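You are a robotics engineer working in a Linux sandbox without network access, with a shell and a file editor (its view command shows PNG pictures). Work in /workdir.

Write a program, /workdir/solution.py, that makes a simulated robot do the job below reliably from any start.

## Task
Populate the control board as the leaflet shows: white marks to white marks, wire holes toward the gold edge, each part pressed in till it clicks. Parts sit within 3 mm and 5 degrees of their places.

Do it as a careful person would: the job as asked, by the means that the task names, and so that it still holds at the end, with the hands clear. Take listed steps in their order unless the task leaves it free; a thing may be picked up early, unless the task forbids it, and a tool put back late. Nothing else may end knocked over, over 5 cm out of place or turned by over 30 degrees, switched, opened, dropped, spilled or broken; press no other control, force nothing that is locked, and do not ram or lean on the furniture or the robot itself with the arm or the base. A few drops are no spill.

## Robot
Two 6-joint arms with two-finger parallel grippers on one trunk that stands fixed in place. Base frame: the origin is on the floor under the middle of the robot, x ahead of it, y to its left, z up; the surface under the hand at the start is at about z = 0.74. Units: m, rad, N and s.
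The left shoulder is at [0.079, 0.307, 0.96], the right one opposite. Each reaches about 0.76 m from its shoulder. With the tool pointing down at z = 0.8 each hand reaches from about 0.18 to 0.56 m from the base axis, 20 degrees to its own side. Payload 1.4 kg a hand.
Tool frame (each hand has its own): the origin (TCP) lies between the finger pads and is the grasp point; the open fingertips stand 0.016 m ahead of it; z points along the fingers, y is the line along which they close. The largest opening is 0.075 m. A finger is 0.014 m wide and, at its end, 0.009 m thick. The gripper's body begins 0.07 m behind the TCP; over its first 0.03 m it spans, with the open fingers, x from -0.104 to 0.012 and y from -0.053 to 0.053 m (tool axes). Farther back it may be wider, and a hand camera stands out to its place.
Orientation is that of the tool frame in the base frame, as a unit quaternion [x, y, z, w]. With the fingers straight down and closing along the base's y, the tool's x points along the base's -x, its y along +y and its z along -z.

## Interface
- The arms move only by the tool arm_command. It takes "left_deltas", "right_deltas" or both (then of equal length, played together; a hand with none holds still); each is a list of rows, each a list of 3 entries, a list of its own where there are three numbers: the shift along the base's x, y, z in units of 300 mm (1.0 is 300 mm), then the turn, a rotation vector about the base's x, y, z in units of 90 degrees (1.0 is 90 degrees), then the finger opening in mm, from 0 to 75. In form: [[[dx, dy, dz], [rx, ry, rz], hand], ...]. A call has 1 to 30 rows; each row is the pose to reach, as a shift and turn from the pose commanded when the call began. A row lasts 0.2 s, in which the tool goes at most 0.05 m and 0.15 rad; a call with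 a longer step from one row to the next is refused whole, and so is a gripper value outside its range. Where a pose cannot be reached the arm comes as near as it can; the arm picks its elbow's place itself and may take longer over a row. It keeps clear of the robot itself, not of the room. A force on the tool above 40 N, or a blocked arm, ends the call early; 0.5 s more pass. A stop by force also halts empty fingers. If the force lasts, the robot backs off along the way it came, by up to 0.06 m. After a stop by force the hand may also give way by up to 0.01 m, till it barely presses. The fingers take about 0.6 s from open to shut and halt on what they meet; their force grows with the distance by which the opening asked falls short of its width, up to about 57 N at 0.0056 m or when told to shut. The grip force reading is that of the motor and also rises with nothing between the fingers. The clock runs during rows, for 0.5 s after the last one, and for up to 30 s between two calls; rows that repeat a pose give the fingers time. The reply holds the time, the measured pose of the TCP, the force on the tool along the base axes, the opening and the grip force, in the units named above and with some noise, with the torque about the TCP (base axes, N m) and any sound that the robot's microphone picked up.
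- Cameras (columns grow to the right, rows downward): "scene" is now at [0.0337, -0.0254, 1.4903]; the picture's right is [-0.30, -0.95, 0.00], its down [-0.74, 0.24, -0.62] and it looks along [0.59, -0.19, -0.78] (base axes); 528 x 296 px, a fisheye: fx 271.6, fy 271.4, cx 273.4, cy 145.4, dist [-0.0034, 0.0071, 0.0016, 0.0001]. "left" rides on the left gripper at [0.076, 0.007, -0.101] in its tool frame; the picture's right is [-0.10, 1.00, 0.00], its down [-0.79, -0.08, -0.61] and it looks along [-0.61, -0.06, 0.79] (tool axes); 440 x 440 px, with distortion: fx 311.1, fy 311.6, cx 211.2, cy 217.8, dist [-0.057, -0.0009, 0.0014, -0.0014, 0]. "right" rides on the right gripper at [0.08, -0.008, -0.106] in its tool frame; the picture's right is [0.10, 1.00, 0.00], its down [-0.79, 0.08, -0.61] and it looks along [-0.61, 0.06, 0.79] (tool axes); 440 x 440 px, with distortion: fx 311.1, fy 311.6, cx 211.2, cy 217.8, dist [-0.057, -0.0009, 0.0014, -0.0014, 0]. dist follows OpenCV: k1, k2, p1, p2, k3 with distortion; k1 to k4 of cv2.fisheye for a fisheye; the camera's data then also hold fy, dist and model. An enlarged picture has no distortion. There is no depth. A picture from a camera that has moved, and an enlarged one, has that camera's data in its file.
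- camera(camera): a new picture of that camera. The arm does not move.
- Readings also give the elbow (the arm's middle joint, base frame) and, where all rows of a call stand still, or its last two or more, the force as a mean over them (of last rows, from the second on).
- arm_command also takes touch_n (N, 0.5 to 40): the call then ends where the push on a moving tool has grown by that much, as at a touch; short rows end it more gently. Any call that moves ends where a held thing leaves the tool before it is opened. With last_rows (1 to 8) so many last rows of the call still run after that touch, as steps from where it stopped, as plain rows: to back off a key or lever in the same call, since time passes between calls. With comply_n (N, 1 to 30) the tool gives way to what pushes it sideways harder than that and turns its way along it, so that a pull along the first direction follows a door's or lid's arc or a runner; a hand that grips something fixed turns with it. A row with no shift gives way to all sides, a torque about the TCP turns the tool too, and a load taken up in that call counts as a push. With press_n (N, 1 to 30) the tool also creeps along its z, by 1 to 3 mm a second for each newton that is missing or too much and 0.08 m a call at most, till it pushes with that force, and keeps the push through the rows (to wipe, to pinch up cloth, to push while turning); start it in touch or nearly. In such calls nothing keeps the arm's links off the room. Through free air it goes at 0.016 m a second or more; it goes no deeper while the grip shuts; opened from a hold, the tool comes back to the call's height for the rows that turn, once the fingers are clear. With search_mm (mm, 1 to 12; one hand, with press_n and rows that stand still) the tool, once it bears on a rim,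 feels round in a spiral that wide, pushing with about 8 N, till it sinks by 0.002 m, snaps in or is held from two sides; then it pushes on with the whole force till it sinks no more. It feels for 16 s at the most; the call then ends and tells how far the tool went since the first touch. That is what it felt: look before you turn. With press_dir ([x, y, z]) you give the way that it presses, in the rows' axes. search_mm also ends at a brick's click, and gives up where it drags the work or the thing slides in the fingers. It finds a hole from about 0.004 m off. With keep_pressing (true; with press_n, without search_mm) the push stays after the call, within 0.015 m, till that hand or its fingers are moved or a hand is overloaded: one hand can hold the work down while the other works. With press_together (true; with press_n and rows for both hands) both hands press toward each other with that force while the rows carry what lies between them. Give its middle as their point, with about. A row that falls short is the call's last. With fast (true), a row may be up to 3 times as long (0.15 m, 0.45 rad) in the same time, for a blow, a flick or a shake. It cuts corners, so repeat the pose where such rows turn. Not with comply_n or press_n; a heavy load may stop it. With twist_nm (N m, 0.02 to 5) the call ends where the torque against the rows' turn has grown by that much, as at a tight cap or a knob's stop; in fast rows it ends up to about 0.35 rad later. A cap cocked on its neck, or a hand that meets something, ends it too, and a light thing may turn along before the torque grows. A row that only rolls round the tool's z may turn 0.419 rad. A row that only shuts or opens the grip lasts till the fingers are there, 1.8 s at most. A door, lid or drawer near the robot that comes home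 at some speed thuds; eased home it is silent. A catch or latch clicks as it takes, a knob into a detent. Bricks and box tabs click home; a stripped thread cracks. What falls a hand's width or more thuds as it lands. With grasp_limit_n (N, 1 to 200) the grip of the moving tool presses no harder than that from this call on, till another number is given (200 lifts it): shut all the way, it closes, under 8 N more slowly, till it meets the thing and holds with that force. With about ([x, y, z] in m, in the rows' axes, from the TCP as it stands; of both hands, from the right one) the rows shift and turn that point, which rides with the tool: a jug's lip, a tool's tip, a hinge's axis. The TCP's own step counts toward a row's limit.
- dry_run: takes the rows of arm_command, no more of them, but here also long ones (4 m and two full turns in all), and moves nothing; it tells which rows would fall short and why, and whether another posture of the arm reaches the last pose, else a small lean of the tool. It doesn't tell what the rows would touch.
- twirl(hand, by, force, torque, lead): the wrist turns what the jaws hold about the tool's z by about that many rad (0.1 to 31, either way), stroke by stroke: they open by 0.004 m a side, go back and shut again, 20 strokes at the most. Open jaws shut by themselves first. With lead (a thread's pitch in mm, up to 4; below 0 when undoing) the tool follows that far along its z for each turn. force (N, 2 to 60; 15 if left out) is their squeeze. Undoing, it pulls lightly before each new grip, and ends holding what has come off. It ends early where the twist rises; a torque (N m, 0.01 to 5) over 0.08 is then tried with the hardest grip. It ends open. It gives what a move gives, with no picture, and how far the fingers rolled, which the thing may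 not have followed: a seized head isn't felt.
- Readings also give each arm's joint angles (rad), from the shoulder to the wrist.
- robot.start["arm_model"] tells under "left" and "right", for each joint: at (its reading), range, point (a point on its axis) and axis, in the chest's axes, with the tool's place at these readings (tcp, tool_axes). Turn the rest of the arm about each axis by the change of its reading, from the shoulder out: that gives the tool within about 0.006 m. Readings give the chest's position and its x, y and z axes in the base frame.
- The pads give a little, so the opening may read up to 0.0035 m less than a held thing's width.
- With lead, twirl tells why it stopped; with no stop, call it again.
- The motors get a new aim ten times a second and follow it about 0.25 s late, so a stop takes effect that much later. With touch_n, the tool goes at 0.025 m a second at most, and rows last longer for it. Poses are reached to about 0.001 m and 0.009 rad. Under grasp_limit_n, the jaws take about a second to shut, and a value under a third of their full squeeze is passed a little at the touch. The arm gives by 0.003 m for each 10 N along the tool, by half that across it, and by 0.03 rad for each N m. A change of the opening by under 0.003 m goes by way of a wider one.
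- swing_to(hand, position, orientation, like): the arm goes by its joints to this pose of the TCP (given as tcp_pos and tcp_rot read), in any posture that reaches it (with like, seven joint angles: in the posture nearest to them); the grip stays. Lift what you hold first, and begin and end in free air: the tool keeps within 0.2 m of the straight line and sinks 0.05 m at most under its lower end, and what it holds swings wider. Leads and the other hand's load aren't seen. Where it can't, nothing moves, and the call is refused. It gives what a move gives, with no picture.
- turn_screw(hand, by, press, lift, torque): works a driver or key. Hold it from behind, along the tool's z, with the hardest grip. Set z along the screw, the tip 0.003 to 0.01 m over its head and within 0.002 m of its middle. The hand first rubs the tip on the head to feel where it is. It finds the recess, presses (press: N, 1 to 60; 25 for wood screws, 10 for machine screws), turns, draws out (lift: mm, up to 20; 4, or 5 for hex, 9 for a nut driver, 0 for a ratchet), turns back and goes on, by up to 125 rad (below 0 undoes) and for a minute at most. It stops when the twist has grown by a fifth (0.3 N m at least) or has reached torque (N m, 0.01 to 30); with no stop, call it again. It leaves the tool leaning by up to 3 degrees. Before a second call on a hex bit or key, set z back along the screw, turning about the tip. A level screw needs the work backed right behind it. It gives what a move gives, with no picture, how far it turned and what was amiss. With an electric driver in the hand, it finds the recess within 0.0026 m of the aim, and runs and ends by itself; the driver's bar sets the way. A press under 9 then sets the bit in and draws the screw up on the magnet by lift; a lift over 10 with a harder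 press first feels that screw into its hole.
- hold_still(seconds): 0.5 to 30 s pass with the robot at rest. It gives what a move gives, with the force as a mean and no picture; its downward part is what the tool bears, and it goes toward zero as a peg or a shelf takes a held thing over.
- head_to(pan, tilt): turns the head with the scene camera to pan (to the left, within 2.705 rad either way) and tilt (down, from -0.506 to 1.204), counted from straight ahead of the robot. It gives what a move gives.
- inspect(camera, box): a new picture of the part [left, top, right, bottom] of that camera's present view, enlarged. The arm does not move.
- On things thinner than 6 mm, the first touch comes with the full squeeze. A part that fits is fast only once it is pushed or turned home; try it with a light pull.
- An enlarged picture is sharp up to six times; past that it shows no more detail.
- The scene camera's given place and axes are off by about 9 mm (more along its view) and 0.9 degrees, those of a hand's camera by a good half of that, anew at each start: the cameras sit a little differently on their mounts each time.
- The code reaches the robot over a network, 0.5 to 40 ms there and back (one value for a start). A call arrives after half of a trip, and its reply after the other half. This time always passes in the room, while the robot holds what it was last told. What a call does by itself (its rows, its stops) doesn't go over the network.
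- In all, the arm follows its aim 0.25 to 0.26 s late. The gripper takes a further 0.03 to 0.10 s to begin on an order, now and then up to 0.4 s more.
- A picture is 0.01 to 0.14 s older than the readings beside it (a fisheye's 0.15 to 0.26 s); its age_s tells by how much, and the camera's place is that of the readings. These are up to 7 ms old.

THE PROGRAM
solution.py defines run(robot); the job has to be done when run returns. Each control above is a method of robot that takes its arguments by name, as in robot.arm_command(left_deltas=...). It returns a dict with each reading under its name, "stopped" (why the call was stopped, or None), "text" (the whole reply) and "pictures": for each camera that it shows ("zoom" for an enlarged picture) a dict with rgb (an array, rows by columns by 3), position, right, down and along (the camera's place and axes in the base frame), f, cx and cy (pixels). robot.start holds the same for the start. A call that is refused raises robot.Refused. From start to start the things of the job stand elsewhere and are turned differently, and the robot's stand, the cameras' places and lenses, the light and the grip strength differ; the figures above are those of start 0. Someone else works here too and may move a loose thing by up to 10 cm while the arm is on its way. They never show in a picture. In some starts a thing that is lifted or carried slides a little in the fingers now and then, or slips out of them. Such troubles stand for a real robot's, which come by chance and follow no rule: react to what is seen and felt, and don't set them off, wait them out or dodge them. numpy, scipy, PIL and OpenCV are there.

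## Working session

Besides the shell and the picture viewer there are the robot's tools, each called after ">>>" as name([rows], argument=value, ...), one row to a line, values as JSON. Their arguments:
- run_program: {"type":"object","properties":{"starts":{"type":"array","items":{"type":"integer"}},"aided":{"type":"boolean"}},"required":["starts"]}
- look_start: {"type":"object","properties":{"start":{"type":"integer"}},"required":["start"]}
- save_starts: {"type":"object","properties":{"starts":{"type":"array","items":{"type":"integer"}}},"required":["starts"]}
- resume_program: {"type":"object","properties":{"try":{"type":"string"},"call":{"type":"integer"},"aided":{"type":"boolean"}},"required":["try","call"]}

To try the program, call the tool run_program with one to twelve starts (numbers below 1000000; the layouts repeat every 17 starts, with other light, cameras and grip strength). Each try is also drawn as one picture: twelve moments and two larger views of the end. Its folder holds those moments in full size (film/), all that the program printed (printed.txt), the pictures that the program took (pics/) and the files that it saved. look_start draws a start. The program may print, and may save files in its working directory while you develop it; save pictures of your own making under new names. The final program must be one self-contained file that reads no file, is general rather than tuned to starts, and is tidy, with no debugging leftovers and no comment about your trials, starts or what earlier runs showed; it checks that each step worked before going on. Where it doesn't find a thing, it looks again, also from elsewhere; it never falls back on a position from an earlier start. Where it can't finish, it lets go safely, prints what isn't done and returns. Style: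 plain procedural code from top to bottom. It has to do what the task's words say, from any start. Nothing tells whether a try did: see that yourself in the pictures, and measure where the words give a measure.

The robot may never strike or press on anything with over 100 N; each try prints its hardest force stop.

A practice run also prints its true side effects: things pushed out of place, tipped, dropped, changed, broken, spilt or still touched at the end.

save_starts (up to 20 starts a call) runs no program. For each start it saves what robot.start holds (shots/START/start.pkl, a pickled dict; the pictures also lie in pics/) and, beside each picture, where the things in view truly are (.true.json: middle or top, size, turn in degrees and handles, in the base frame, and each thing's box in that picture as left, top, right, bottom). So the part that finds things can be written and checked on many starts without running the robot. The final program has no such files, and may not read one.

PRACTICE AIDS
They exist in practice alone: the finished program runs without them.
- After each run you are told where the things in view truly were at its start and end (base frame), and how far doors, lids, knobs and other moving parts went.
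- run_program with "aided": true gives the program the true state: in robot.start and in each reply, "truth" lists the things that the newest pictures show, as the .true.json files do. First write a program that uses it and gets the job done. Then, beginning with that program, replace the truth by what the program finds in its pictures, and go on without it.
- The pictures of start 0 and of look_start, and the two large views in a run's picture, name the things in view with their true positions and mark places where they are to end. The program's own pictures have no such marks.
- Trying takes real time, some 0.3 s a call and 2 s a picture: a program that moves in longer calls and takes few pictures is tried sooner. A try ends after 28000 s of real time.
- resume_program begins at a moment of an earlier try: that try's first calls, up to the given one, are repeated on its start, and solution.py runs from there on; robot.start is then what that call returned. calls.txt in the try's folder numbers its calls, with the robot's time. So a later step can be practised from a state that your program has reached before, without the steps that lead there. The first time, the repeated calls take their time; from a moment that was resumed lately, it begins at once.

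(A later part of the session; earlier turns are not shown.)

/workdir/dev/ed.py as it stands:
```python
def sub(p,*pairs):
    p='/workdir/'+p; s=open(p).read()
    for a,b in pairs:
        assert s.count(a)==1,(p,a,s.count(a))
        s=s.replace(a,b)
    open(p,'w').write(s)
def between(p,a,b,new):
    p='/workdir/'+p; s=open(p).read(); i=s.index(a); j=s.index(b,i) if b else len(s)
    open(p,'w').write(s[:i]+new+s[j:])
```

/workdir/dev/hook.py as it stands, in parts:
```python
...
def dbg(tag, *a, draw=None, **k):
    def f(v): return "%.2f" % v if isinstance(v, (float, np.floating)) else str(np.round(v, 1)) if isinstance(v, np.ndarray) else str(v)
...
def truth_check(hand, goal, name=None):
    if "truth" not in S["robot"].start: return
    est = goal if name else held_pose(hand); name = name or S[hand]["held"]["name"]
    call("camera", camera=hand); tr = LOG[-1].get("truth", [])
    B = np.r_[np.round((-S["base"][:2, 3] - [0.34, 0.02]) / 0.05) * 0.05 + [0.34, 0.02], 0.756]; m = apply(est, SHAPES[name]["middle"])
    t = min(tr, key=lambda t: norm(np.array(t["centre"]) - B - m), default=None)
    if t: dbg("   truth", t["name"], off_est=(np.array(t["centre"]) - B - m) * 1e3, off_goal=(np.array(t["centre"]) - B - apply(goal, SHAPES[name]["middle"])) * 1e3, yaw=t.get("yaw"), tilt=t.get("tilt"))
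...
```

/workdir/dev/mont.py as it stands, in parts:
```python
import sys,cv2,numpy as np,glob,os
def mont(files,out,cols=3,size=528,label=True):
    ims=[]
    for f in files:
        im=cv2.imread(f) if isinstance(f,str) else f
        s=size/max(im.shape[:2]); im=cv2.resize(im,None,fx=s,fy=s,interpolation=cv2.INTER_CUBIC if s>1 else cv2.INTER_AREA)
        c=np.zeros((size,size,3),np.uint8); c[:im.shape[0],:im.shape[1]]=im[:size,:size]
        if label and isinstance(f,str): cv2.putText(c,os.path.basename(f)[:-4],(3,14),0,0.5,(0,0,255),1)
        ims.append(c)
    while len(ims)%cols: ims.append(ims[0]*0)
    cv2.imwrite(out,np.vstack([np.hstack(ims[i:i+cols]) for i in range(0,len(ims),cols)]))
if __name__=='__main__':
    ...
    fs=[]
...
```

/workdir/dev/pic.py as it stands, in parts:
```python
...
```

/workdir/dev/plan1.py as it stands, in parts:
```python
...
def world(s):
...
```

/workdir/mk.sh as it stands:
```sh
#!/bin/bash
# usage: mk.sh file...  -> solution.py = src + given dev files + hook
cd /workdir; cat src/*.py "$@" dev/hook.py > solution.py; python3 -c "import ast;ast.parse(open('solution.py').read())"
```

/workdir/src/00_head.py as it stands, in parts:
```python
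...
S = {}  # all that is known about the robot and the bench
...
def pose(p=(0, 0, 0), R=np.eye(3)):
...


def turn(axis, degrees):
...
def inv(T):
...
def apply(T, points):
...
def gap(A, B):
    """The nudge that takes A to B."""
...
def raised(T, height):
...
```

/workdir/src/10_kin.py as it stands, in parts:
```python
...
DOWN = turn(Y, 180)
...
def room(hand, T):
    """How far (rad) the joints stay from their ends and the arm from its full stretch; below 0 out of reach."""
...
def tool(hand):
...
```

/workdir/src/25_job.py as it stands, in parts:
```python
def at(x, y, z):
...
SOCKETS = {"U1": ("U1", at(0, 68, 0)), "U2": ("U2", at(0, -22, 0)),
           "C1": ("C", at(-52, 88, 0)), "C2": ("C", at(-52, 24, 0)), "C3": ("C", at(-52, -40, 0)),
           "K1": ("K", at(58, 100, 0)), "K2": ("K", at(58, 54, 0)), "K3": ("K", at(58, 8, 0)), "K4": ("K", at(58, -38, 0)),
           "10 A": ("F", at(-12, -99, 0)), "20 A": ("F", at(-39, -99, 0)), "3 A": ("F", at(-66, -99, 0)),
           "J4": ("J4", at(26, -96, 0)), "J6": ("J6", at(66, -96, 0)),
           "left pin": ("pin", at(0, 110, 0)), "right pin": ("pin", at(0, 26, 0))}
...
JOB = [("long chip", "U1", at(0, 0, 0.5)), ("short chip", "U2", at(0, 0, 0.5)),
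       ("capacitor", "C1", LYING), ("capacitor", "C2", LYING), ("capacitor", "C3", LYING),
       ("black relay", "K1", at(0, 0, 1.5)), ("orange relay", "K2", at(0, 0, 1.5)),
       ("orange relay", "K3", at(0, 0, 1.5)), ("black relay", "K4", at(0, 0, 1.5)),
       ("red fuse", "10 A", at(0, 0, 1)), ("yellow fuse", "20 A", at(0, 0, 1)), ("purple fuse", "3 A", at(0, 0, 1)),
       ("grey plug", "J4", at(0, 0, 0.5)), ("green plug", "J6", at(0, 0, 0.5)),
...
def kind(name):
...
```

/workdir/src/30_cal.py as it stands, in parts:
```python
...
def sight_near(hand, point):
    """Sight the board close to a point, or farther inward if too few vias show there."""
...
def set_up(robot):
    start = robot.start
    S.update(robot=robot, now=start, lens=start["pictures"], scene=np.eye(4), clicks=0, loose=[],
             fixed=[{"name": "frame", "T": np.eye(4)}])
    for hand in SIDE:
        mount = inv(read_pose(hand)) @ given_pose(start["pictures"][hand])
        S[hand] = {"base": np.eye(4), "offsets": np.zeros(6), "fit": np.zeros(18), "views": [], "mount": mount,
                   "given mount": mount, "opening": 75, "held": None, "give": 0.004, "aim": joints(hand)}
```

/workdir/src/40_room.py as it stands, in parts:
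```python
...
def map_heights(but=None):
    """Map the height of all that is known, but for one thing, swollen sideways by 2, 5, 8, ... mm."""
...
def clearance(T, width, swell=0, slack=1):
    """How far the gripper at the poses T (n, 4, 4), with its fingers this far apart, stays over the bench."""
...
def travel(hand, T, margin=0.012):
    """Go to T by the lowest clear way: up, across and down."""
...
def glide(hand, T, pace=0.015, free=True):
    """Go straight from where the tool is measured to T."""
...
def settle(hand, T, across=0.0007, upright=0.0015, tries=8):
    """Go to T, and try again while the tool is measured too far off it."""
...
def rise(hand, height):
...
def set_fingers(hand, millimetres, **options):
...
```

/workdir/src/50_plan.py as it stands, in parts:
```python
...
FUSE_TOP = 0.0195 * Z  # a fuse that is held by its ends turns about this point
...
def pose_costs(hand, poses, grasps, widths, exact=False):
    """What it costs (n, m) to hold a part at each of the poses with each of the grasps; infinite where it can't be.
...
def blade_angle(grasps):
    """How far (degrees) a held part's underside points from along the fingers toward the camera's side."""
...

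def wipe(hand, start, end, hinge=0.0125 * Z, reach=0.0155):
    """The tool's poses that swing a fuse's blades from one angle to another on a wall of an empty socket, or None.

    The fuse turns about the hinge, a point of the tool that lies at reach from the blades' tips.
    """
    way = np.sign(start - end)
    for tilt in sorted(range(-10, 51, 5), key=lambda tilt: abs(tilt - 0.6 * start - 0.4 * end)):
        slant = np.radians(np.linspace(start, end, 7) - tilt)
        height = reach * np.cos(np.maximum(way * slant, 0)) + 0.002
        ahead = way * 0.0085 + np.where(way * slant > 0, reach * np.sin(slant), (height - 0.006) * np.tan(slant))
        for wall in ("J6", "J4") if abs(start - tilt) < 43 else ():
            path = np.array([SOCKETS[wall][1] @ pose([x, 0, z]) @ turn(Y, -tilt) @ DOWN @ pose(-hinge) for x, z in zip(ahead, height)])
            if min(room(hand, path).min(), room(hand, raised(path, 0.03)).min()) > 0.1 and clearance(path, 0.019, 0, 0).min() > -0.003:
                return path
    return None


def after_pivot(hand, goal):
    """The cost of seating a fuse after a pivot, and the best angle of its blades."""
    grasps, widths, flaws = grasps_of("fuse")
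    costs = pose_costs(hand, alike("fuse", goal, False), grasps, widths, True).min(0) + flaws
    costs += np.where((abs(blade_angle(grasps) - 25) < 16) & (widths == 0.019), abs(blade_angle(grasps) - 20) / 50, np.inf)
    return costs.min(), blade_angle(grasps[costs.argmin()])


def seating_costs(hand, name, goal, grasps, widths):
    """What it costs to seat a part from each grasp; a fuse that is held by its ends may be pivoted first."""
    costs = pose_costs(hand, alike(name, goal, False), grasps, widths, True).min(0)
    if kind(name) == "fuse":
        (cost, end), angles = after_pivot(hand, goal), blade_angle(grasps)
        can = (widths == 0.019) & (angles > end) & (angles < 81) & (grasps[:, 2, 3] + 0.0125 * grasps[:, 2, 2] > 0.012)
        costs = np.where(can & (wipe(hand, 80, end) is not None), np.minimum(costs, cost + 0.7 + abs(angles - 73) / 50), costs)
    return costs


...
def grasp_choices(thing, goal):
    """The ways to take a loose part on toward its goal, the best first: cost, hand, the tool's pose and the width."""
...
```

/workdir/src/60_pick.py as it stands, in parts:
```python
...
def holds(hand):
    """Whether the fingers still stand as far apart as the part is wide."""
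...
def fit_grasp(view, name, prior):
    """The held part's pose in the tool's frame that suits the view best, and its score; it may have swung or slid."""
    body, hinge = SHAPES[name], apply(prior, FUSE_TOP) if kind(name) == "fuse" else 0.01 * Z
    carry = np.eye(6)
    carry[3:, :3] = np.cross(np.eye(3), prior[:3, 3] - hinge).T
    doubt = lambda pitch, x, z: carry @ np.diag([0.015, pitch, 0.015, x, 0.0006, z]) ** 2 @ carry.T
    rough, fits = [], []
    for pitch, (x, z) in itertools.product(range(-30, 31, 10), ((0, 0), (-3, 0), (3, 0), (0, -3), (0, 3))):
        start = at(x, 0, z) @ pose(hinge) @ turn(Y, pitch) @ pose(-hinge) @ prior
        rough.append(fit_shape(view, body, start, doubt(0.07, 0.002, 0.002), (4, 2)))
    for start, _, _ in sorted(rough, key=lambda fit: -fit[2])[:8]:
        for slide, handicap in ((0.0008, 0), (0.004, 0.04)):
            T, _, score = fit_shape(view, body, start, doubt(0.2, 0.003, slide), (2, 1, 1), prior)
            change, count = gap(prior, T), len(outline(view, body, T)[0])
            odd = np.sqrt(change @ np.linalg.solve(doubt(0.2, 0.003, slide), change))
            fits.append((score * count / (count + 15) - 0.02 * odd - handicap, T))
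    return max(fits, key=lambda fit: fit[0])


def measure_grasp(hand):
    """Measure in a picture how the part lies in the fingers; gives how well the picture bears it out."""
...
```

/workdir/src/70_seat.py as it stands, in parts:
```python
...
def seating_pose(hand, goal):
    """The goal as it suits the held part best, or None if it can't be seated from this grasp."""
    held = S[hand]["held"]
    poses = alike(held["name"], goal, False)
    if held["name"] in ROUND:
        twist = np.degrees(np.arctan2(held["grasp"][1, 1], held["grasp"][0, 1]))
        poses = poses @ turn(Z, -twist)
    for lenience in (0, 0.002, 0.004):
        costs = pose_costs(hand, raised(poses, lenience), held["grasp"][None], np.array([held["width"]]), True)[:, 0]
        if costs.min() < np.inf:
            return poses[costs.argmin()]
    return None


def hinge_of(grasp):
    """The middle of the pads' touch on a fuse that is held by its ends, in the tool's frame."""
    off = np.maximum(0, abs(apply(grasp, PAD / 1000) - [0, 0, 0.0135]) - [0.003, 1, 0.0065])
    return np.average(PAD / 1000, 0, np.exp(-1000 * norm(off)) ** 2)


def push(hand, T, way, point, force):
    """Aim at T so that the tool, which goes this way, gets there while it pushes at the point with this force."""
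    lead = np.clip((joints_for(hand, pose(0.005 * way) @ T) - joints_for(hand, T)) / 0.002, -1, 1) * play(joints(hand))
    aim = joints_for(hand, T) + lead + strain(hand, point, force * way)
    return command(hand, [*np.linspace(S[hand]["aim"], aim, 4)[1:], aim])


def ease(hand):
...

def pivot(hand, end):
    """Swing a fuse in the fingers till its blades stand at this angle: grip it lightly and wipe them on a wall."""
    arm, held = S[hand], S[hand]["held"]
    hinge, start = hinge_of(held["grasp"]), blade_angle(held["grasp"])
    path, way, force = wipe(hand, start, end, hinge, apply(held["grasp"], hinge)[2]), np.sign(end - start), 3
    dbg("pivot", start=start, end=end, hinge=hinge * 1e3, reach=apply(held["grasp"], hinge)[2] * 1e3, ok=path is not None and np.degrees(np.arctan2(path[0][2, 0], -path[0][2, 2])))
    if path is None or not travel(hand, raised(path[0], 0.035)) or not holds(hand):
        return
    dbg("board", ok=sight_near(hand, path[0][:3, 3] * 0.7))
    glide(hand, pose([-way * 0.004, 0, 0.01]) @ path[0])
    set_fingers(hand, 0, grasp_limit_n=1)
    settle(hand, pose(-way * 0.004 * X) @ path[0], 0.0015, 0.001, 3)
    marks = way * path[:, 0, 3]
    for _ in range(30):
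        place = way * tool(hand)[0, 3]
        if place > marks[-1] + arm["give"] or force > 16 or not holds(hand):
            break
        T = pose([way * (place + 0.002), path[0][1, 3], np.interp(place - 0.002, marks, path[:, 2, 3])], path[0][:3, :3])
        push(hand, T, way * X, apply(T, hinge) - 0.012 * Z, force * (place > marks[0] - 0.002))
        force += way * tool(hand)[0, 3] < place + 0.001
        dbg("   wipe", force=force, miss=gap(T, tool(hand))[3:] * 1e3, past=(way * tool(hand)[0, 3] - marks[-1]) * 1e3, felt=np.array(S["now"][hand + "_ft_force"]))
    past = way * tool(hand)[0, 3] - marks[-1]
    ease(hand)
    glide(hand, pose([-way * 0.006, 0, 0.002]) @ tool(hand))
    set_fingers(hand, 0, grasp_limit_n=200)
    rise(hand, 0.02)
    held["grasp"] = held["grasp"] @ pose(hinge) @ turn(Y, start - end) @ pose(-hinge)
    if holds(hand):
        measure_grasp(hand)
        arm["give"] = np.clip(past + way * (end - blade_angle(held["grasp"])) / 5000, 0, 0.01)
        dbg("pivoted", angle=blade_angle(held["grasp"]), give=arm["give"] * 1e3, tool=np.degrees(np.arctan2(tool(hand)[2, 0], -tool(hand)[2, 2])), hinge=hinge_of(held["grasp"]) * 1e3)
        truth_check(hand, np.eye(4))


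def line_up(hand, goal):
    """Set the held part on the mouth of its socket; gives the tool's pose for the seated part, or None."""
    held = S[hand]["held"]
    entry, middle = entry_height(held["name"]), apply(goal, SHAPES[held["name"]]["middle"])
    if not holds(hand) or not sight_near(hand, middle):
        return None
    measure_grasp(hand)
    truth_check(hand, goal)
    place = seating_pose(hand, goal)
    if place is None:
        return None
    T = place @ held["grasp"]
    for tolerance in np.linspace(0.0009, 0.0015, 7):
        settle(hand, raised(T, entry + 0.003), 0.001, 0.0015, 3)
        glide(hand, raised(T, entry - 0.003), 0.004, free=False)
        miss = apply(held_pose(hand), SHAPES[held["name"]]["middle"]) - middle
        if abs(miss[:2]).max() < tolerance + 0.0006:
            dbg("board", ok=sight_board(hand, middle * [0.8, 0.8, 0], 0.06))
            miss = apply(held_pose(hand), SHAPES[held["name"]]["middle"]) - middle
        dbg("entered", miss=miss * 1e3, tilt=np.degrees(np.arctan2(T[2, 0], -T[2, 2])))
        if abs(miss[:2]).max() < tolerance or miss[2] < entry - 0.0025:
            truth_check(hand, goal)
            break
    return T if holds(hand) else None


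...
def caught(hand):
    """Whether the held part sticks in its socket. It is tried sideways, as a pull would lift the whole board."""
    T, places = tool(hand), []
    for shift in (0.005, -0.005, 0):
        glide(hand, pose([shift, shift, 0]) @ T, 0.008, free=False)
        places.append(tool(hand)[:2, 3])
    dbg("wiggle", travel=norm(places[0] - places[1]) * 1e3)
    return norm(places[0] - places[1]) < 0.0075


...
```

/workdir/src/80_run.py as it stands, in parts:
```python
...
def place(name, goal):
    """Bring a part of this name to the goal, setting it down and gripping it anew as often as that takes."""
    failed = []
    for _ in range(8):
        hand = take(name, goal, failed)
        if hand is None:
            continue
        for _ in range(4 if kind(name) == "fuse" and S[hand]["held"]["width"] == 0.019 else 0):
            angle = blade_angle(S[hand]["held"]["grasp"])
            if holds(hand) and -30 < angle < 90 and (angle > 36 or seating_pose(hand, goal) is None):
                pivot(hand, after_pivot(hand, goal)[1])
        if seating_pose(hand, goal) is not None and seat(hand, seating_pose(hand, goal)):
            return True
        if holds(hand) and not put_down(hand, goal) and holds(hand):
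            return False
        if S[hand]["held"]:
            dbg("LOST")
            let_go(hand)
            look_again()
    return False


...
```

```bash
cd /workdir && cat > /tmp/e3.py <<'EOF'
exec(open('/workdir/dev/ed.py').read())
sub('src/60_pick.py',('''        for slide, handicap in ((0.0008, 0), (0.004, 0.04)):
''','''        for slide, handicap in [(0.004, 0.04)] + [(0.0008, 0)] * (kind(name) in ("fuse", "chip")):
'''))
between('src/50_plan.py','def wipe','def after_pivot','''def wipe(hand, start, end, hinge=0.0125 * Z):
    """The tool's poses that swing a fuse's blades from one angle to another on a wall of an empty socket, or None.

    The fuse turns about the hinge, a point of the tool.
    """
    way, reach = np.sign(start - end), FUSE_TOP[2]
    for tilt in sorted(range(-10, 51, 5), key=lambda tilt: abs(tilt - 0.45 * start - 0.55 * end)):
        slant = np.radians(np.linspace(start, end, 7) - tilt)
        height = reach * np.cos(np.maximum(way * slant, 0)) + 0.0025
        ahead = way * 0.0085 + np.where(way * slant > 0, reach * np.sin(slant), (height - 0.008) * np.tan(slant))
        for wall in ("J4", "J6") if abs(start - tilt) < 43 else ():
            path = np.array([SOCKETS[wall][1] @ pose([x, 0, z]) @ turn(Y, -tilt) @ DOWN @ pose(-hinge) for x, z in zip(ahead, height)])
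            if min(room(hand, path).min(), room(hand, raised(path, 0.03)).min()) > 0.1 and clearance(path, 0.019, 0, 0).min() > -0.001:
                return path
    return None


''')
between('src/70_seat.py','def hinge_of','def push','')
between('src/70_seat.py','def pivot','def line_up','''def pivot(hand, end):
    """Swing a fuse in the fingers till its blades stand at this angle: grip it lightly and wipe them on a wall."""
    held = S[hand]["held"]
    hinge, start = apply(inv(held["grasp"]), FUSE_TOP), blade_angle(held["grasp"])
    path, way, force = wipe(hand, start, end, hinge), np.sign(end - start), 1.5
    dbg("pivot", start=start, end=end, hinge=hinge * 1e3, ok=path is not None and np.degrees(np.arctan2(path[0][2, 0], -path[0][2, 2])), x=path is not None and apply(path[0], hinge) * 1e3)
    if path is None or not travel(hand, raised(path[0], 0.035)) or not holds(hand):
        return
    dbg("board", ok=sight_near(hand, path[0][:3, 3] * 0.7))
    glide(hand, pose([-way * 0.004, 0, 0.01]) @ path[0])
    set_fingers(hand, 0, grasp_limit_n=1)
    settle(hand, pose(-way * 0.004 * X) @ path[0], 0.0015, 0.001, 3)
    marks = way * path[:, 0, 3]
    for _ in range(30):
        place = way * tool(hand)[0, 3]
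        if place > marks[-1] + 0.0005 or force > 16 or not holds(hand):
            break
        step = np.clip(marks[-1] + 0.001 - place, 0.0012, 0.002)
        T = pose([way * (place + step), path[0][1, 3], np.interp(place - 0.001, marks, path[:, 2, 3])], path[0][:3, :3])
        push(hand, T, way * X, apply(T, hinge) - 0.015 * Z, force)
        force = max(0, force + 400 * (place + step - way * tool(hand)[0, 3]))
        dbg("   wipe", force=force, miss=gap(T, tool(hand))[3:] * 1e3, past=(way * tool(hand)[0, 3] - marks[-1]) * 1e3, felt=np.array(S["now"][hand + "_ft_force"]))
    ease(hand)
    glide(hand, pose([-way * 0.006, 0, 0.002]) @ tool(hand))
    set_fingers(hand, 0, grasp_limit_n=200)
    rise(hand, 0.02)
    held["grasp"] = held["grasp"] @ pose(hinge) @ turn(Y, start - end) @ pose(-hinge)
    if holds(hand):
        measure_grasp(hand)
        dbg("pivoted", angle=blade_angle(held["grasp"]), tool=np.degrees(np.arctan2(tool(hand)[2, 0], -tool(hand)[2, 2])), hinge=apply(inv(held["grasp"]), FUSE_TOP) * 1e3)
        truth_check(hand, np.eye(4))


''')
sub('src/30_cal.py',(' "give": 0.004,',''))
sub('src/70_seat.py',('''        poses = poses @ turn(Z, -twist)
    for lenience in (0, 0.002, 0.004):
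        costs = pose_costs(hand, raised(poses, lenience), held["grasp"][None], np.array([held["width"]]), True)[:, 0]
        if costs.min() < np.inf:
            return poses[costs.argmin()]
''','''        poses = poses @ turn(Z, -twist)
    leans = (0, 3, -3, 6, -6) if kind(held["name"]) == "fuse" else (0,)
    for lenience, lean in itertools.product((0, 0.002, 0.004), leans):
        tried = poses @ at(0, 0, 5) @ turn(Y, lean) @ at(0, 0, -5)
        costs = pose_costs(hand, raised(tried, lenience), held["grasp"][None], np.array([held["width"]]), True)[:, 0]
        if costs.min() < np.inf:
            return tried[costs.argmin()]
'''),('< 0.0075\n','< 0.0055\n'))
sub('src/80_run.py',('''        for _ in range(4 if kind(name) == "fuse" and S[hand]["held"]["width"] == 0.019 else 0):
''','''        if kind(name) == "fuse":
            measure_grasp(hand)
            truth_check(hand, np.eye(4))
        for _ in range(4 if kind(name) == "fuse" and S[hand]["held"]["width"] == 0.019 else 0):
'''))
EOF
python3 /tmp/e3.py && ./mk.sh && cat > dev/plan6.py <<'EOF'
exec(open('/workdir/dev/plan1.py').read().split("\nif __name__")[0])
for s in map(int,sys.argv[1:]):
    world(s); out=[]
    for name,sock,seat in JOB:
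        goal=SOCKETS[sock][1]@seat; th=[t for t in S['loose'] if t['name']==name][0]
        if kind(name)=='fuse':
            r=grasp_choices(th,goal)
            if not r: out.append(name[0]+':NONE')
            else:
                c,h,T,w=r[0]; map_heights(th); G=inv(th['T'])@T; ap=after_pivot(h,goal); p=wipe(h,blade_angle(G),ap[1],apply(inv(G),FUSE_TOP))
                out.append('%s:%s phi%.0f w%.0f c%.1f hinge%s end%.0f(%.1f) %s'%(name[0],h[0],blade_angle(G),w*1e3,c,np.round(apply(inv(G),FUSE_TOP)[::2]*1e3),ap[1],ap[0],None if p is None else '%.0f@%.0f'%(tilt(p[0]),p[0][0,3]*1e3)))
        S['loose']=[t for t in S['loose'] if t is not th]; S['fixed'].append(dict(name=name,T=goal))
    print(s,' | '.join(out),flush=True)
EOF
(OMP_NUM_THREADS=1 timeout 500 python3 dev/plan6.py 0 1 2 3 4 5 6 7 8 > tmp/o1.txt 2>&1 &  OMP_NUM_THREADS=1 timeout 500 python3 dev/plan6.py 9 10 11 12 13 14 15 16 > tmp/o2.txt 2>&1; wait; cat tmp/o1.txt tmp/o2.txt)
```

```text
0 r:r phi103 w20 c5.2 hinge[ 1. 15.] end20(0.2) None | y:r phi100 w19 c5.1 hinge[-2. 15.] end20(0.2) None | p:r phi-95 w19 c4.1 hinge[ 1. 14.] end15(0.2) None
1 r:r phi130 w19 c4.8 hinge[ 3. 16.] end20(0.2) None | y:r phi-90 w19 c4.0 hinge[ 1. 13.] end20(0.2) None | p:r phi-90 w19 c4.0 hinge[ 2. 13.] end20(0.2) None
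2 r:r phi75 w19 c1.0 hinge[-4. 14.] end20(0.2) -45@31 | y:r phi95 w19 c4.0 hinge[-2. 14.] end20(0.2) None | p:l phi120 w19 c4.4 hinge[ 2. 16.] end20(0.2) None
3 r:r phi75 w19 c1.0 hinge[-4. 14.] end20(0.2) -45@31 | y:r phi-90 w19 c4.0 hinge[ 1. 13.] end20(0.2) None | p:r phi-90 w19 c4.0 hinge[ 2. 13.] end20(0.2) None
4 r:r phi80 w19 c2.0 hinge[-3. 14.] end20(0.2) -45@33 | y:r phi80 w19 c1.1 hinge[-3. 14.] end20(0.2) -45@33 | p:r phi-101 w20 c5.6 hinge[ 4. 14.] end20(0.2) None
5 r:r phi-65 w19 c4.3 hinge[ 5. 14.] end20(0.2) None | y:r phi80 w19 c2.0 hinge[-3. 14.] end20(0.2) -45@33 | p:r phi-95 w19 c4.0 hinge[ 1. 14.] end20(0.2) None
6 r:l phi-100 w19 c4.0 hinge[ 1. 15.] end20(0.2) None | y:r phi-40 w26 c8.9 hinge[9. 9.] end15(0.2) 10@18 | p:NONE
7 r:r phi120 w19 c4.4 hinge[ 2. 16.] end20(0.2) None | y:r phi75 w19 c4.2 hinge[-4. 14.] end20(0.2) -45@31 | p:r phi115 w19 c4.3 hinge[ 1. 16.] end20(0.2) None
8 r:r phi-72 w20 c5.3 hinge[ 3. 15.] end20(0.2) None | y:r phi120 w19 c4.4 hinge[ 2. 16.] end20(0.2) None | p:l phi-50 w20 c5.7 hinge[ 5. 14.] end20(0.2) None
9 r:r phi125 w19 c4.5 hinge[ 3. 16.] end20(0.2) None | y:r phi80 w19 c2.2 hinge[-4. 15.] end20(0.2) -45@32 | p:r phi75 w19 c1.0 hinge[-4. 14.] end20(0.2) -45@31
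10 r:r phi115 w19 c5.3 hinge[ 1. 16.] end20(0.2) None | y:r phi75 w19 c1.1 hinge[-4. 14.] end20(0.2) -45@31 | p:r phi75 w19 c1.0 hinge[-4. 14.] end20(0.2) -45@31
11 r:r phi75 w19 c1.0 hinge[-4. 14.] end20(0.2) -45@31 | y:r phi-75 w19 c4.1 hinge[ 3. 14.] end15(0.2) None | p:r phi115 w19 c4.3 hinge[ 1. 16.] end15(0.2) None
12 r:r phi80 w19 c1.5 hinge[-3. 14.] end15(0.2) -45@73 | y:r phi-85 w19 c4.1 hinge[ 2. 14.] end10(0.3) None | p:r phi75 w19 c1.3 hinge[-4. 14.] end10(0.5) -40@33
13 r:r phi-68 w20 c5.3 hinge[ 3. 15.] end20(0.2) None | y:l phi-90 w26 c7.0 hinge[ 6. 13.] end20(0.2) None | p:l phi-65 w19 c4.3 hinge[ 5. 14.] end20(0.2) None
14 r:r phi-90 w19 c4.0 hinge[ 1. 13.] end20(0.2) None | y:r phi130 w19 c5.0 hinge[ 3. 16.] end15(0.2) None | p:r phi110 w19 c4.2 hinge[ 0. 16.] end10(0.3) None
15 r:r phi-75 w19 c4.1 hinge[ 3. 14.] end20(0.2) None | y:r phi122 w20 c5.4 hinge[ 4. 15.] end20(0.2) None | p:r phi-55 w20 c5.3 hinge[ 3. 15.] end20(0.2) None
16 r:r phi130 w19 c4.7 hinge[ 3. 16.] end20(0.2) None | y:l phi130 w19 c5.2 hinge[ 3. 16.] end30(0.7) None | p:r phi-75 w19 c4.1 hinge[ 3. 14.] end20(0.2) None
```

```bash
cd /workdir && sed -i 's/def wipe(hand, start, end, hinge=0.0125 \* Z):/def wipe(hand, start, end, hinge=np.array([-0.004, 0, 0.0135])):/' src/50_plan.py && ./mk.sh && cat dev/d.sh
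```

```text
#!/bin/bash
# d.sh RUN_START from-call to-call
awk -v a=${2:-0} -v b=${3:-99999} '$1>=a && $1<=b' /workdir/runs/$1/dbg.txt | grep -v "board ok=True" | sed 's/sound=(None, None)//; s/   truth [a-z -]*off_est/   T est/; s/  */ /g; s/\[ /[/g; s/\.00//g' | cut -c1-${4:-150}
```

>>> run_program(starts=[4,10,11,12], aided=true)

```text
start 4: the program ran to its end; ended at 381 s after 273 calls; force stops 0; side effects: none; picture: runs/026_start4/film.png
truly, at the start (base frame, m): long chip middle [0.454, 0.29, 0.745], turned -99.0 degrees; short chip middle [0.511, 0.374, 0.745], turned -44.0 degrees; round blue capacitor middle [0.48, -0.16, 0.767], turned -144.0 degrees; round blue capacitor middle [0.48, -0.21, 0.767], turned -144.0 degrees; round blue capacitor middle [0.48, -0.26, 0.767], turned -144.0 degrees; black plug-in relay middle [0.41, 0.396, 0.755], turned -144.0 degrees; orange plug-in relay middle [0.506, 0.279, 0.755], turned 39.0 degrees; orange plug-in relay middle [0.345, 0.255, 0.755], turned 27.0 degrees; red plug-in fuse middle [0.494, -0.356, 0.743], turned 98.0 degrees; yellow plug-in fuse middle [0.432, -0.123, 0.743], turned 109.0 degrees; purple plug-in fuse middle [0.642, -0.108, 0.743], turned -153.0 degrees; green terminal plug middle [0.315, -0.003, 0.751], turned 147.0 degrees; grey terminal plug middle [0.322, -0.331, 0.751], turned -139.0 degrees; white spacer middle [0.548, -0.114, 0.754], turned -162.0 degrees; white spacer middle [0.397, 0.314, 0.754], turned -115.0 degrees; display module middle [0.624, 0.163, 0.745], turned -125.0 degrees
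truly, at the end (base frame, m): long chip middle [0.454, 0.29, 0.745], turned -99.0 degrees; short chip middle [0.511, 0.374, 0.745], turned -44.0 degrees; round blue capacitor middle [0.48, -0.16, 0.767], turned -144.0 degrees; round blue capacitor middle [0.48, -0.21, 0.767], turned -144.0 degrees; round blue capacitor middle [0.48, -0.26, 0.767], turned -144.0 degrees; black plug-in relay middle [0.41, 0.396, 0.755], turned -144.0 degrees; orange plug-in relay middle [0.506, 0.279, 0.755], turned 39.0 degrees; orange plug-in relay middle [0.345, 0.255, 0.755], turned 27.0 degrees; black plug-in relay middle [0.661, 0.402, 0.755], turned -38.0 degrees; red plug-in fuse middle [0.428, -0.029, 0.767], turned 90.0 degrees; yellow plug-in fuse middle [0.401, -0.028, 0.767], turned 90.0 degrees; purple plug-in fuse middle [0.374, -0.029, 0.767], turned 89.0 degrees; green terminal plug middle [0.315, -0.003, 0.751], turned 147.0 degrees; grey terminal plug middle [0.322, -0.331, 0.751], turned -139.0 degrees; white spacer middle [0.548, -0.114, 0.754], turned -162.0 degrees; display module middle [0.624, 0.163, 0.745], turned -125.0 degrees

start 10: the program ran to its end; ended at 360 s after 237 calls; force stops 0; side effects: none; picture: runs/026_start10/film.png
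truly, at the start (base frame, m): long chip middle [0.42, 0.369, 0.745], turned 167.0 degrees; short chip middle [0.358, 0.446, 0.745], turned -83.0 degrees; round blue capacitor middle [0.48, -0.16, 0.767], turned -144.0 degrees; round blue capacitor middle [0.48, -0.21, 0.767], turned -144.0 degrees; round blue capacitor middle [0.48, -0.26, 0.767], turned -144.0 degrees; black plug-in relay middle [0.543, 0.367, 0.755], turned 35.0 degrees; orange plug-in relay middle [0.32, 0.144, 0.755], turned 29.0 degrees; orange plug-in relay middle [0.574, 0.068, 0.755], turned -37.0 degrees; black plug-in relay middle [0.46, 0.311, 0.755], turned 154.0 degrees; red plug-in fuse middle [0.338, -0.246, 0.743], turned 157.0 degrees; yellow plug-in fuse middle [0.544, -0.166, 0.743], turned 15.0 degrees; green terminal plug middle [0.343, -0.317, 0.751], turned 101.0 degrees; white spacer middle [0.553, -0.086, 0.754], turned -7.0 degrees; white spacer middle [0.59, -0.046, 0.754], turned -18.0 degrees; display module middle [0.575, 0.214, 0.745], turned 61.0 degrees
truly, at the end (base frame, m): long chip middle [0.42, 0.369, 0.745], turned 167.0 degrees; short chip middle [0.358, 0.446, 0.745], turned -83.0 degrees; round blue capacitor middle [0.48, -0.16, 0.767], turned -144.0 degrees; round blue capacitor middle [0.48, -0.21, 0.767], turned -144.0 degrees; round blue capacitor middle [0.48, -0.26, 0.767], turned -144.0 degrees; black plug-in relay middle [0.543, 0.367, 0.755], turned 35.0 degrees; orange plug-in relay middle [0.32, 0.144, 0.755], turned 29.0 degrees; orange plug-in relay middle [0.574, 0.068, 0.755], turned -37.0 degrees; black plug-in relay middle [0.46, 0.311, 0.755], turned 154.0 degrees; red plug-in fuse middle [0.428, -0.029, 0.767], turned 90.0 degrees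; yellow plug-in fuse middle [0.401, -0.029, 0.767], turned 90.0 degrees; purple plug-in fuse middle [0.374, -0.029, 0.767], turned 90.0 degrees; green terminal plug middle [0.343, -0.317, 0.751], turned 101.0 degrees; display module middle [0.575, 0.214, 0.745], turned 61.0 degrees

start 11: the program ran to its end; ended at 439 s after 291 calls; force stops 0; side effects: none; picture: runs/026_start11/film.png
truly, at the start (base frame, m): long chip middle [0.268, 0.201, 0.745], turned 104.0 degrees; short chip middle [0.28, 0.27, 0.745], turned -79.0 degrees; round blue capacitor middle [0.38, -0.21, 0.767], turned -144.0 degrees; round blue capacitor middle [0.38, -0.26, 0.767], turned -144.0 degrees; round blue capacitor middle [0.38, -0.31, 0.767], turned -144.0 degrees; black plug-in relay middle [0.344, 0.378, 0.755], turned -21.0 degrees; orange plug-in relay middle [0.317, 0.432, 0.755], turned -5.0 degrees; orange plug-in relay middle [0.574, 0.266, 0.755], turned -5.0 degrees; black plug-in relay middle [0.338, 0.3, 0.755], turned 179.0 degrees; red plug-in fuse middle [0.437, -0.364, 0.743], turned -27.0 degrees; yellow plug-in fuse middle [0.484, -0.01, 0.743], turned -8.0 degrees; purple plug-in fuse middle [0.537, -0.075, 0.743], turned 175.0 degrees; green terminal plug middle [0.228, -0.171, 0.751], turned -165.0 degrees; grey terminal plug middle [0.53, -0.241, 0.751], turned -9.0 degrees; white spacer middle [0.547, 0.076, 0.754], turned -113.0 degrees; white spacer middle [0.383, 0.216, 0.754], turned -28.0 degrees
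truly, at the end (base frame, m): long chip middle [0.268, 0.201, 0.745], turned 104.0 degrees; short chip middle [0.28, 0.27, 0.745], turned -79.0 degrees; round blue capacitor middle [0.38, -0.21, 0.767], turned -144.0 degrees; round blue capacitor middle [0.38, -0.26, 0.767], turned -144.0 degrees; round blue capacitor middle [0.38, -0.31, 0.767], turned -144.0 degrees; black plug-in relay middle [0.344, 0.378, 0.755], turned -21.0 degrees; orange plug-in relay middle [0.317, 0.432, 0.755], turned -5.0 degrees; orange plug-in relay middle [0.574, 0.266, 0.755], turned -5.0 degrees; black plug-in relay middle [0.338, 0.3, 0.755], turned 179.0 degrees; red plug-in fuse middle [0.328, -0.08, 0.767], turned 90.0 degrees; yellow plug-in fuse middle [0.301, -0.079, 0.767], turned 92.0 degrees; purple plug-in fuse middle [0.274, -0.08, 0.768], turned 93.0 degrees; green terminal plug middle [0.228, -0.171, 0.751], turned -165.0 degrees; grey terminal plug middle [0.53, -0.241, 0.751], turned -9.0 degrees; white spacer middle [0.547, 0.076, 0.754], turned -113.0 degrees; white spacer middle [0.383, 0.216, 0.754], turned -28.0 degrees

start 12: the program ran to its end; ended at 358 s after 247 calls; force stops 0; side effects: none; picture: runs/026_start12/film.png
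truly, at the start (base frame, m): long chip middle [0.517, 0.082, 0.745], turned 54.0 degrees; short chip middle [0.425, 0.175, 0.745], turned -149.0 degrees; round blue capacitor middle [0.38, -0.31, 0.767], turned -144.0 degrees; round blue capacitor middle [0.38, -0.36, 0.767], turned -144.0 degrees; round blue capacitor middle [0.38, -0.41, 0.767], turned -144.0 degrees; black plug-in relay middle [0.445, 0.331, 0.755], turned 88.0 degrees; orange plug-in relay middle [0.589, 0.247, 0.755], turned -50.0 degrees; orange plug-in relay middle [0.42, 0.248, 0.755], turned 68.0 degrees; black plug-in relay middle [0.354, 0.209, 0.755], turned 95.0 degrees; red plug-in fuse middle [0.233, -0.279, 0.743], turned 159.0 degrees; yellow plug-in fuse middle [0.398, -0.256, 0.743], turned -45.0 degrees; purple plug-in fuse middle [0.267, -0.469, 0.743], turned 83.0 degrees; green terminal plug middle [0.478, -0.432, 0.751], turned 119.0 degrees; grey terminal plug middle [0.22, -0.439, 0.751], turned -163.0 degrees; white spacer middle [0.461, -0.27, 0.754], turned 90.0 degrees; white spacer middle [0.482, -0.202, 0.754], turned -92.0 degrees
truly, at the end (base frame, m): long chip middle [0.517, 0.082, 0.745], turned 54.0 degrees; short chip middle [0.425, 0.175, 0.745], turned -149.0 degrees; round blue capacitor middle [0.38, -0.31, 0.767], turned -144.0 degrees; round blue capacitor middle [0.38, -0.36, 0.767], turned -144.0 degrees; round blue capacitor middle [0.38, -0.41, 0.767], turned -144.0 degrees; black plug-in relay middle [0.445, 0.331, 0.755], turned 88.0 degrees; orange plug-in relay middle [0.589, 0.247, 0.755], turned -50.0 degrees; orange plug-in relay middle [0.42, 0.248, 0.755], turned 68.0 degrees; black plug-in relay middle [0.354, 0.209, 0.755], turned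 95.0 degrees; red plug-in fuse middle [0.328, -0.179, 0.767], turned 90.0 degrees; yellow plug-in fuse middle [0.301, -0.179, 0.767], turned 90.0 degrees; purple plug-in fuse middle [0.274, -0.179, 0.767], turned 90.0 degrees; green terminal plug middle [0.478, -0.432, 0.751], turned 119.0 degrees; grey terminal plug middle [0.22, -0.439, 0.751], turned -163.0 degrees; white spacer middle [0.461, -0.27, 0.754], turned 90.0 degrees; display module middle [0.262, 0.098, 0.745], turned 8.0 degrees
```

```bash
cd /workdir && for s in 4 10 11 12; do echo "--- $s"; dev/d.sh 026_start$s 0 999 130 | grep -E "pivot|=====.*fuse|snap|pop|wiggle|regrip|LOST|layover|choice|entered" | cut -c1-110; done
```

```text
--- 4
58 ===== red fuse
59 choice right cost=4 tilt=0 width=19 at=[52.7 -426.2 -13.3]
68 pivot start=89.46 end=20 hinge=[-0.7 -0.1 14.1] ok=-50 x=[46.9 -96. 17.6]
91 pivoted angle=16.25 tool=-49.90 hinge=[-0.4 -0.1 12.5]
101 entered miss=[0.2 -0.5 7.3] tilt=-16.51
104 ! snap None []
108 ===== yellow fuse
109 choice right cost=1.18 tilt=10 width=19 at=[-8.1 -193.2 -13.3]
118 pivot start=76.13 end=20 hinge=[-2.6 -0. 14.1] ok=-45 x=[44.6 -96. 19.2]
141 pivoted angle=24.57 tool=-44.97 hinge=[-2.7 -0.1 13.1]
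150 entered miss=[1.6 1. 6.5] tilt=-26.69
155 entered miss=[-0.1 1. 6.8] tilt=-26.69
158 ! snap None []
162 ===== purple fuse
163 choice right cost=5.66 tilt=-35.01 width=20 at=[202. -178.1 -13.2]
176 layover cost=4.28 at=[-91.3 -175. -13.3] lean=0
193 no choice 13
204 choice left cost=1 tilt=14.99 width=19 at=[-99.6 -178.4 -13.3]
217 pivot start=73.96 end=20 hinge=[-2.9 0.3 15.4] ok=-45 x=[43.9 -96. 19.6]
239 pivoted angle=24.68 tool=-45.60 hinge=[-2.7 0.2 13.8]
248 entered miss=[1.2 -2.8 7.4] tilt=-29.23
252 entered miss=[0.2 -2.4 6.7] tilt=-29.23
257 entered miss=[-0.1 -2.3 6.7] tilt=-29.23
261 entered miss=[-1.4 -0.4 6.8] tilt=-29.23
264 entered miss=[0.7 -1. 6.9] tilt=-29.23
267 ! snap None []
--- 10
59 ===== red fuse
60 choice right cost=5.27 tilt=-25 width=19 at=[-102.8 -317.2 -13.2]
72 layover cost=4.09 at=[-8.7 -425. -13.3] lean=0
77 choice right cost=1 tilt=15 width=19 at=[0. -420. -13.3]
86 pivot start=79.61 end=20 hinge=[-5.3 -0.2 14.7] ok=-45 x=[45.6 -96. 18.5]
110 pivoted angle=18.53 tool=-45.36 hinge=[-5.3 -0.2 13.1]
119 entered miss=[2.9 1.9 7.5] tilt=-18.41
123 entered miss=[2. 0. 7.2] tilt=-18.41
127 entered miss=[0. -0.4 7.1] tilt=-18.41
130 ! snap None []
134 ===== yellow fuse
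135 choice right cost=1.17 tilt=15 width=19 at=[104.5 -236.7 -13.3]
144 pivot start=80.48 end=20 hinge=[-4. -0.3 15. ] ok=-45 x=[45.8 -96. 18.4]
168 pivoted angle=22.14 tool=-44.89 hinge=[-3.8 -0.3 13.6]
178 entered miss=[-1.7 1.1 6.4] tilt=-22.11
182 entered miss=[-1. 0.5 7.6] tilt=-22.11
185 ! snap None []
189 ===== purple fuse
190 choice right cost=1 tilt=15.01 width=19 at=[119.1 -370.1 -13.2]
199 pivot start=75.18 end=20 hinge=[-5.7 -0.4 14.3] ok=-45 x=[44.3 -96. 19.4]
220 pivoted angle=11.57 tool=-44.42 hinge=[-5.7 -0.2 13.2]
228 entered miss=[-0.7 -0.2 7. ] tilt=-11.54
231 ! snap None []
--- 11
59 ===== red fuse
60 choice right cost=1 tilt=15 width=19 at=[97.1 -384.1 -13.3]
74 choice right cost=1.12 tilt=20 width=19 at=[164.2 -324.7 -13.3]
83 pivot start=60.66 end=20 hinge=[-6.4 0. 13.6] ok=-40 x=[41.4 -96. 20.7]
103 pivoted angle=6.99 tool=-39.69 hinge=[-6.2 -0. 12.6]
112 entered miss=[-0.4 -0.2 5.1] tilt=11.94
121 wiggle travel=8.73
130 entered miss=[0. -0.8 7.2] tilt=-6.63
133 ! snap None []
137 ===== yellow fuse
138 choice right cost=4.06 tilt=-10.01 width=19 at=[144.4 -29.6 -13.3]
148 layover cost=4.03 at=[180. -390. -13.3] lean=0
154 choice right cost=1.01 tilt=15 width=19 at=[180. -380. -13.3]
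164 pivot start=75.37 end=15 hinge=[-4.2 0. 14.6] ok=-40 x=[45.8 -96. 18.4]
187 pivoted angle=19.59 tool=-39.61 hinge=[-4.4 -0.1 13.4]
195 entered miss=[-0.5 0.9 6.9] tilt=-16.44
200 entered miss=[-0.5 0.8 6.4] tilt=-16.44
203 ! snap None ["right hand out of reach, approached as far as the arm can: row 3 (row 3: the arm would meet 
208 ===== purple fuse
209 choice right cost=4.20 tilt=-20 width=19 at=[197.4 -95.2 -13.2]
220 layover cost=4.10 at=[165. -108.7 -13.3] lean=0
226 choice right cost=1.01 tilt=15 width=19 at=[160. -100. -13.3]
239 pivot start=74.09 end=15 hinge=[-2.5 0.1 14.5] ok=-40 x=[45.4 -96. 18.6]
261 pivoted angle=17.45 tool=-40.27 hinge=[-2.7 0.1 13.7]
271 entered miss=[-1.9 0.8 6.2] tilt=-17.30
273 entered miss=[-0. 2.9 7.3] tilt=-17.30
277 entered miss=[-1.1 0.7 6.8] tilt=-17.30
282 entered miss=[-1. 0.8 6.5] tilt=-17.30
285 ! snap None ["right hand out of reach, approached as far as the arm can: row 2 (row 2: the arm would meet 
--- 12
60 ===== red fuse
61 choice right cost=1.65 tilt=9.99 width=19 at=[-106.7 -199.6 -13.3]
71 pivot start=84.36 end=10 hinge=[-3.3 0.4 15. ] ok=-45 x=[86.9 -96. 17.6]
99 pivoted angle=1.53 tool=-45.19 hinge=[-2.8 0.4 13.4]
107 entered miss=[-0.5 -0.1 6.8] tilt=-1.49
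110 ! snap None []
114 ===== yellow fuse
115 choice right cost=4.17 tilt=-5.01 width=19 at=[58.8 -176. -13.3]
125 layover cost=4.16 at=[165. -8.7 -13.3] lean=0
130 choice right cost=1.16 tilt=15 width=19 at=[160. 0. -13.3]
144 pivot start=80.35 end=10 hinge=[-3.4 0.4 15.4] ok=-40 x=[47.1 -96. 17.4]
167 pivoted angle=9.45 tool=-39.73 hinge=[-2.3 0.4 12.3]
176 entered miss=[-0.9 -0.4 6.7] tilt=-9.48
179 entered miss=[-1. -0.3 7.2] tilt=-9.48
182 entered miss=[0.3 0.8 6.9] tilt=-9.48
185 ! snap None []
189 ===== purple fuse
190 choice right cost=1.43 tilt=15 width=19 at=[-72.9 -389.2 -13.3]
199 pivot start=70.81 end=10 hinge=[-5.6 0.5 14.8] ok=-35 x=[45.9 -96. 18.3]
221 pivoted angle=10.36 tool=-35.09 hinge=[-4.7 0.3 11.3]
229 entered miss=[1.8 0.2 7.5] tilt=-10.30
231 entered miss=[2.5 1.2 7.6] tilt=-10.30
234 entered miss=[0.2 1.3 7.1] tilt=-10.30
239 entered miss=[0.7 0.6 6.7] tilt=-10.30
242 ! snap None []
```

```bash
cd /workdir && for s in 4 10 11 12; do echo "--- $s"; dev/d.sh 026_start$s 0 999 130 | grep -E -A1 "pivoted|grasp score" | grep -E "T est|grasp" | sed 's/off_goal.*//; s/grasp score=//' | cut -c1-70 | paste -sd' ' | sed 's/change=/c/g; s/T est=/E/g' | fold -w 200; done; dev/d.sh 026_start11 100 133
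```

```text
--- 4
67 0.63 c[6.4 -9.5 -6.9 0.5 -0.1 1.5] 68 E[-1.8 1.6 -2.5]  91 0.69 c[-5.8 -65.4 -7.1 -0.3 0. -1.3] 92 E[-1. 2.4 -0.8]  95 0.71 c[-5.3 4.6 -5.1 0. 0.1 -0. ] 96 E[-1.2 -0.5 -0.4]  117 0.63 c[-2.1 -67.6 
-0.3 0.4 -0. 1.1] 118 E[0.4 0.4 -0.7]  141 0.74 c[1.7 79.7 -2.6 0.6 -0.1 -1.3] 142 E[-0.2 1.3 -0.9]  145 0.65 c[1.5 37. -0.5 0. -0. 0.1] 146 E[0.5 0.5 -0.9]  174 0.67 c[-11.4 8. -14.7 0.3 0.1 0.1] 175
 E[-0.1 0.6 -3.2]  216 0.64 c[1.1 -18.2 9. 1.1 0.2 1.2] 217 E[-0.5 0.6 -2.2]  239 0.72 c[0.2 81.7 -4.2 0.9 -0.1 -1.9] 240 E[0.2 -0.5 -0.8]  243 0.73 c[-7. 79.3 -5.7 0.2 0. -0.2] 244 E[-0.3 -0.3 -0.9] 
--- 10
70 0.52 c[-13.4 -107.7 5.9 3.2 -0.1 2.6] 71 E[0.7 -0.2 -0.1]  85 0.62 c[3. 80.5 -8.9 0.1 -0.2 0.5] 86 E[0.4 -0.6 -0.9]  110 0.70 c[-5.6 -25.6 8.7 -0.3 0.1 -1.6] 111 E[-1.8 1.7 -1.5]  114 0.74 c[0.2 -2
.1 2.5 0.2 0. -0.3] 115 E[0.3 0.4 -1.3]  143 0.61 c[-8. 95.7 14.8 -0.2 -0.3 -0.2] 144 E[-0.7 1.1 -2.8]  168 0.73 c[12. 37.3 -9.1 0.4 -0.1 -1.5] 169 E[0.1 2.3 0.2]  172 0.70 c[5.5 -0.5 4.5 0.2 -0.1 -0.
2] 173 E[0.7 0.6 -1.4]  198 0.63 c[2.3 3.1 -4.6 -0.4 -0.5 1. ] 199 E[-1.5 -0. -1.6]  220 0.70 c[-2.2 -147.1 0.7 -1.4 0.1 -0.7] 221 E[-0.2 1. -1.2]  224 0.65 c[4.9 -0.7 1.7 0.1 0.1 -0.2] 225 E[-0.1 -0.
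4 -0.8] 
--- 11
82 0.70 c[-4.1 -163. 3.3 -1.9 -0. 1.9] 83 E[0.3 0.8 1.4]  103 0.70 c[1. -227.1 -0.4 -1.9 -0. -0.4] 104 E[-0.1 1.4 -0.9]  107 0.64 c[1.4 -330.3 -6.6 -10.2 -0.1 8.6] 108 E[-11.3 0.1 6. ]  125 0.57 c[1.3
 324.1 6.3 10.7 0.1 -9.6] 126 E[1.2 0.7 -2. ]  146 0.69 c[-1.2 3.2 1.2 0.5 0. 0.1] 147 E[-1.5 1.2 -2.7]  163 0.67 c[-0.4 6.4 -1.2 0.4 0. 0.9] 164 E[0.5 0.5 -1.2]  187 0.72 c[3. 80. 1.7 0.5 -0.1 -1.4] 
188 E[-0.6 2. 0.1]  191 0.68 c[0.8 -2.5 0.4 0.3 0. -0.4] 192 E[0. -0.2 -1.1]  218 0.69 c[3.2 -5.2 -10.7 -0.1 0. 1. ] 219 E[-1.4 -0.4 -2.1]  238 0.61 c[2. -15.8 -1.4 2.1 0.1 0.1] 239 E[-1.4 -0.4 -2.5] 
 261 0.73 c[-0.4 42.8 0. 0.1 0. -1. ] 262 E[-1.3 1.4 0.1]  265 0.67 c[0.2 -2.7 -0.4 0.2 -0. -0.3] 266 E[0.8 0.2 -1.4] 
--- 12
70 0.60 c[-0.6 76.2 -7.9 0.4 0.3 1.1] 71 E[1.4 1.3 -1.6]  99 0.69 c[1. -147.8 0.8 -0.9 0. -1.6] 100 E[1.5 1.2 -0.5]  103 0.71 c[2.3 -0.8 1.9 0.2 0. -0.3] 104 E[0.1 0.1 -0.9]  123 0.64 c[-1.6 8. -1.2 -
0.2 0.3 0.3] 124 E[0.3 1.9 -2.5]  143 0.59 c[4. 93.3 5.7 2.2 0.5 1.3] 144 E[-1.9 0.8 -2.9]  167 0.69 c[8.7 -9.7 -7.5 1. -0.2 -3.1] 168 E[2.5 -0.2 -0.4]  171 0.68 c[7.3 0.6 -2.3 0.2 0. -0.2] 172 E[0.7 
0.2 -2.3]  198 0.63 c[-4. -73.1 4.6 -1.5 0.7 1.9] 199 E[-1. 1. -0.2]  221 0.70 c[4.5 6.3 6.4 0.9 -0.3 -3.5] 222 E[0.9 1.8 0.7]  225 0.66 c[5.9 -0.9 -0. 0.2 0. -0.3] 226 E[0.5 0. -1.5] 
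103 grasp score=0.70 change=[1. -227.1 -0.4 -1.9 -0. -0.4]
103 pivoted angle=6.99 tool=-39.69 hinge=[-6.2 -0. 12.6]
104 T est=[-0.1 1.4 -0.9] off_goal=[38. -96. 24.] yaw=90 tilt=33
107 grasp score=0.64 change=[1.4 -330.3 -6.6 -10.2 -0.1 8.6]
108 T est=[-11.3 0.1 6. ] off_goal=[-0. 2. 16.] yaw=90 tilt=0
112 entered miss=[-0.4 -0.2 5.1] tilt=11.94
113 T est=[-8.6 0.2 9.9] off_goal=[-9. 0. 15.] yaw=89 tilt=19
114 pressed force=5 miss=[-2.5 -18.5 1.7 3.6 -0.7 -7.3] felt=[-0.4 -1.1 0.9]
115 pressed force=12 miss=[-5.5 -22.9 2.5 4.2 -1.4 -11.4] felt=[-1.4 -0.9 7.7]
116 pressed force=19 miss=[-5.6 -24.7 6.7 4.9 -1.9 -12.7] felt=[-1.8 -0.8 14.3]
117 pressed force=26 miss=[-6.2 -26.6 11. 5.1 -1.9 -13.6] felt=[-1.1 -0.4 20.6]
118 eased miss=[-2.3 -14.7 8.4 2.8 -1.8 -9.7] felt=[-0.5 -1.4 0.8]
121 wiggle travel=8.73
122 T est=[-7.4 0.4 9.5] off_goal=[-4. -1. 1.] yaw=90 tilt=18
125 grasp score=0.57 change=[1.3 324.1 6.3 10.7 0.1 -9.6]
126 T est=[1.2 0.7 -2. ] off_goal=[-3. 0. 11.] yaw=90 tilt=18
130 entered miss=[0. -0.8 7.2] tilt=-6.63
131 T est=[1. -0.2 -1.2] off_goal=[1. -1. 6.] yaw=90 tilt=3
132 pressed force=5 miss=[-2.8 -0.7 -2.7 -0.3 -1.1 5.1] felt=[-0.9 -0.9 5.4]
133 ! snap None []
133 pressed force=12 miss=[-6.2 0.4 -2.9 -0.5 -1.7 -0.4] felt=[0.9 0.4 14. ]
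```

```bash
cd /workdir && python3 dev/pic.py 3 520 026_start11 d103 d107 d125
```

```text
(no output)
```

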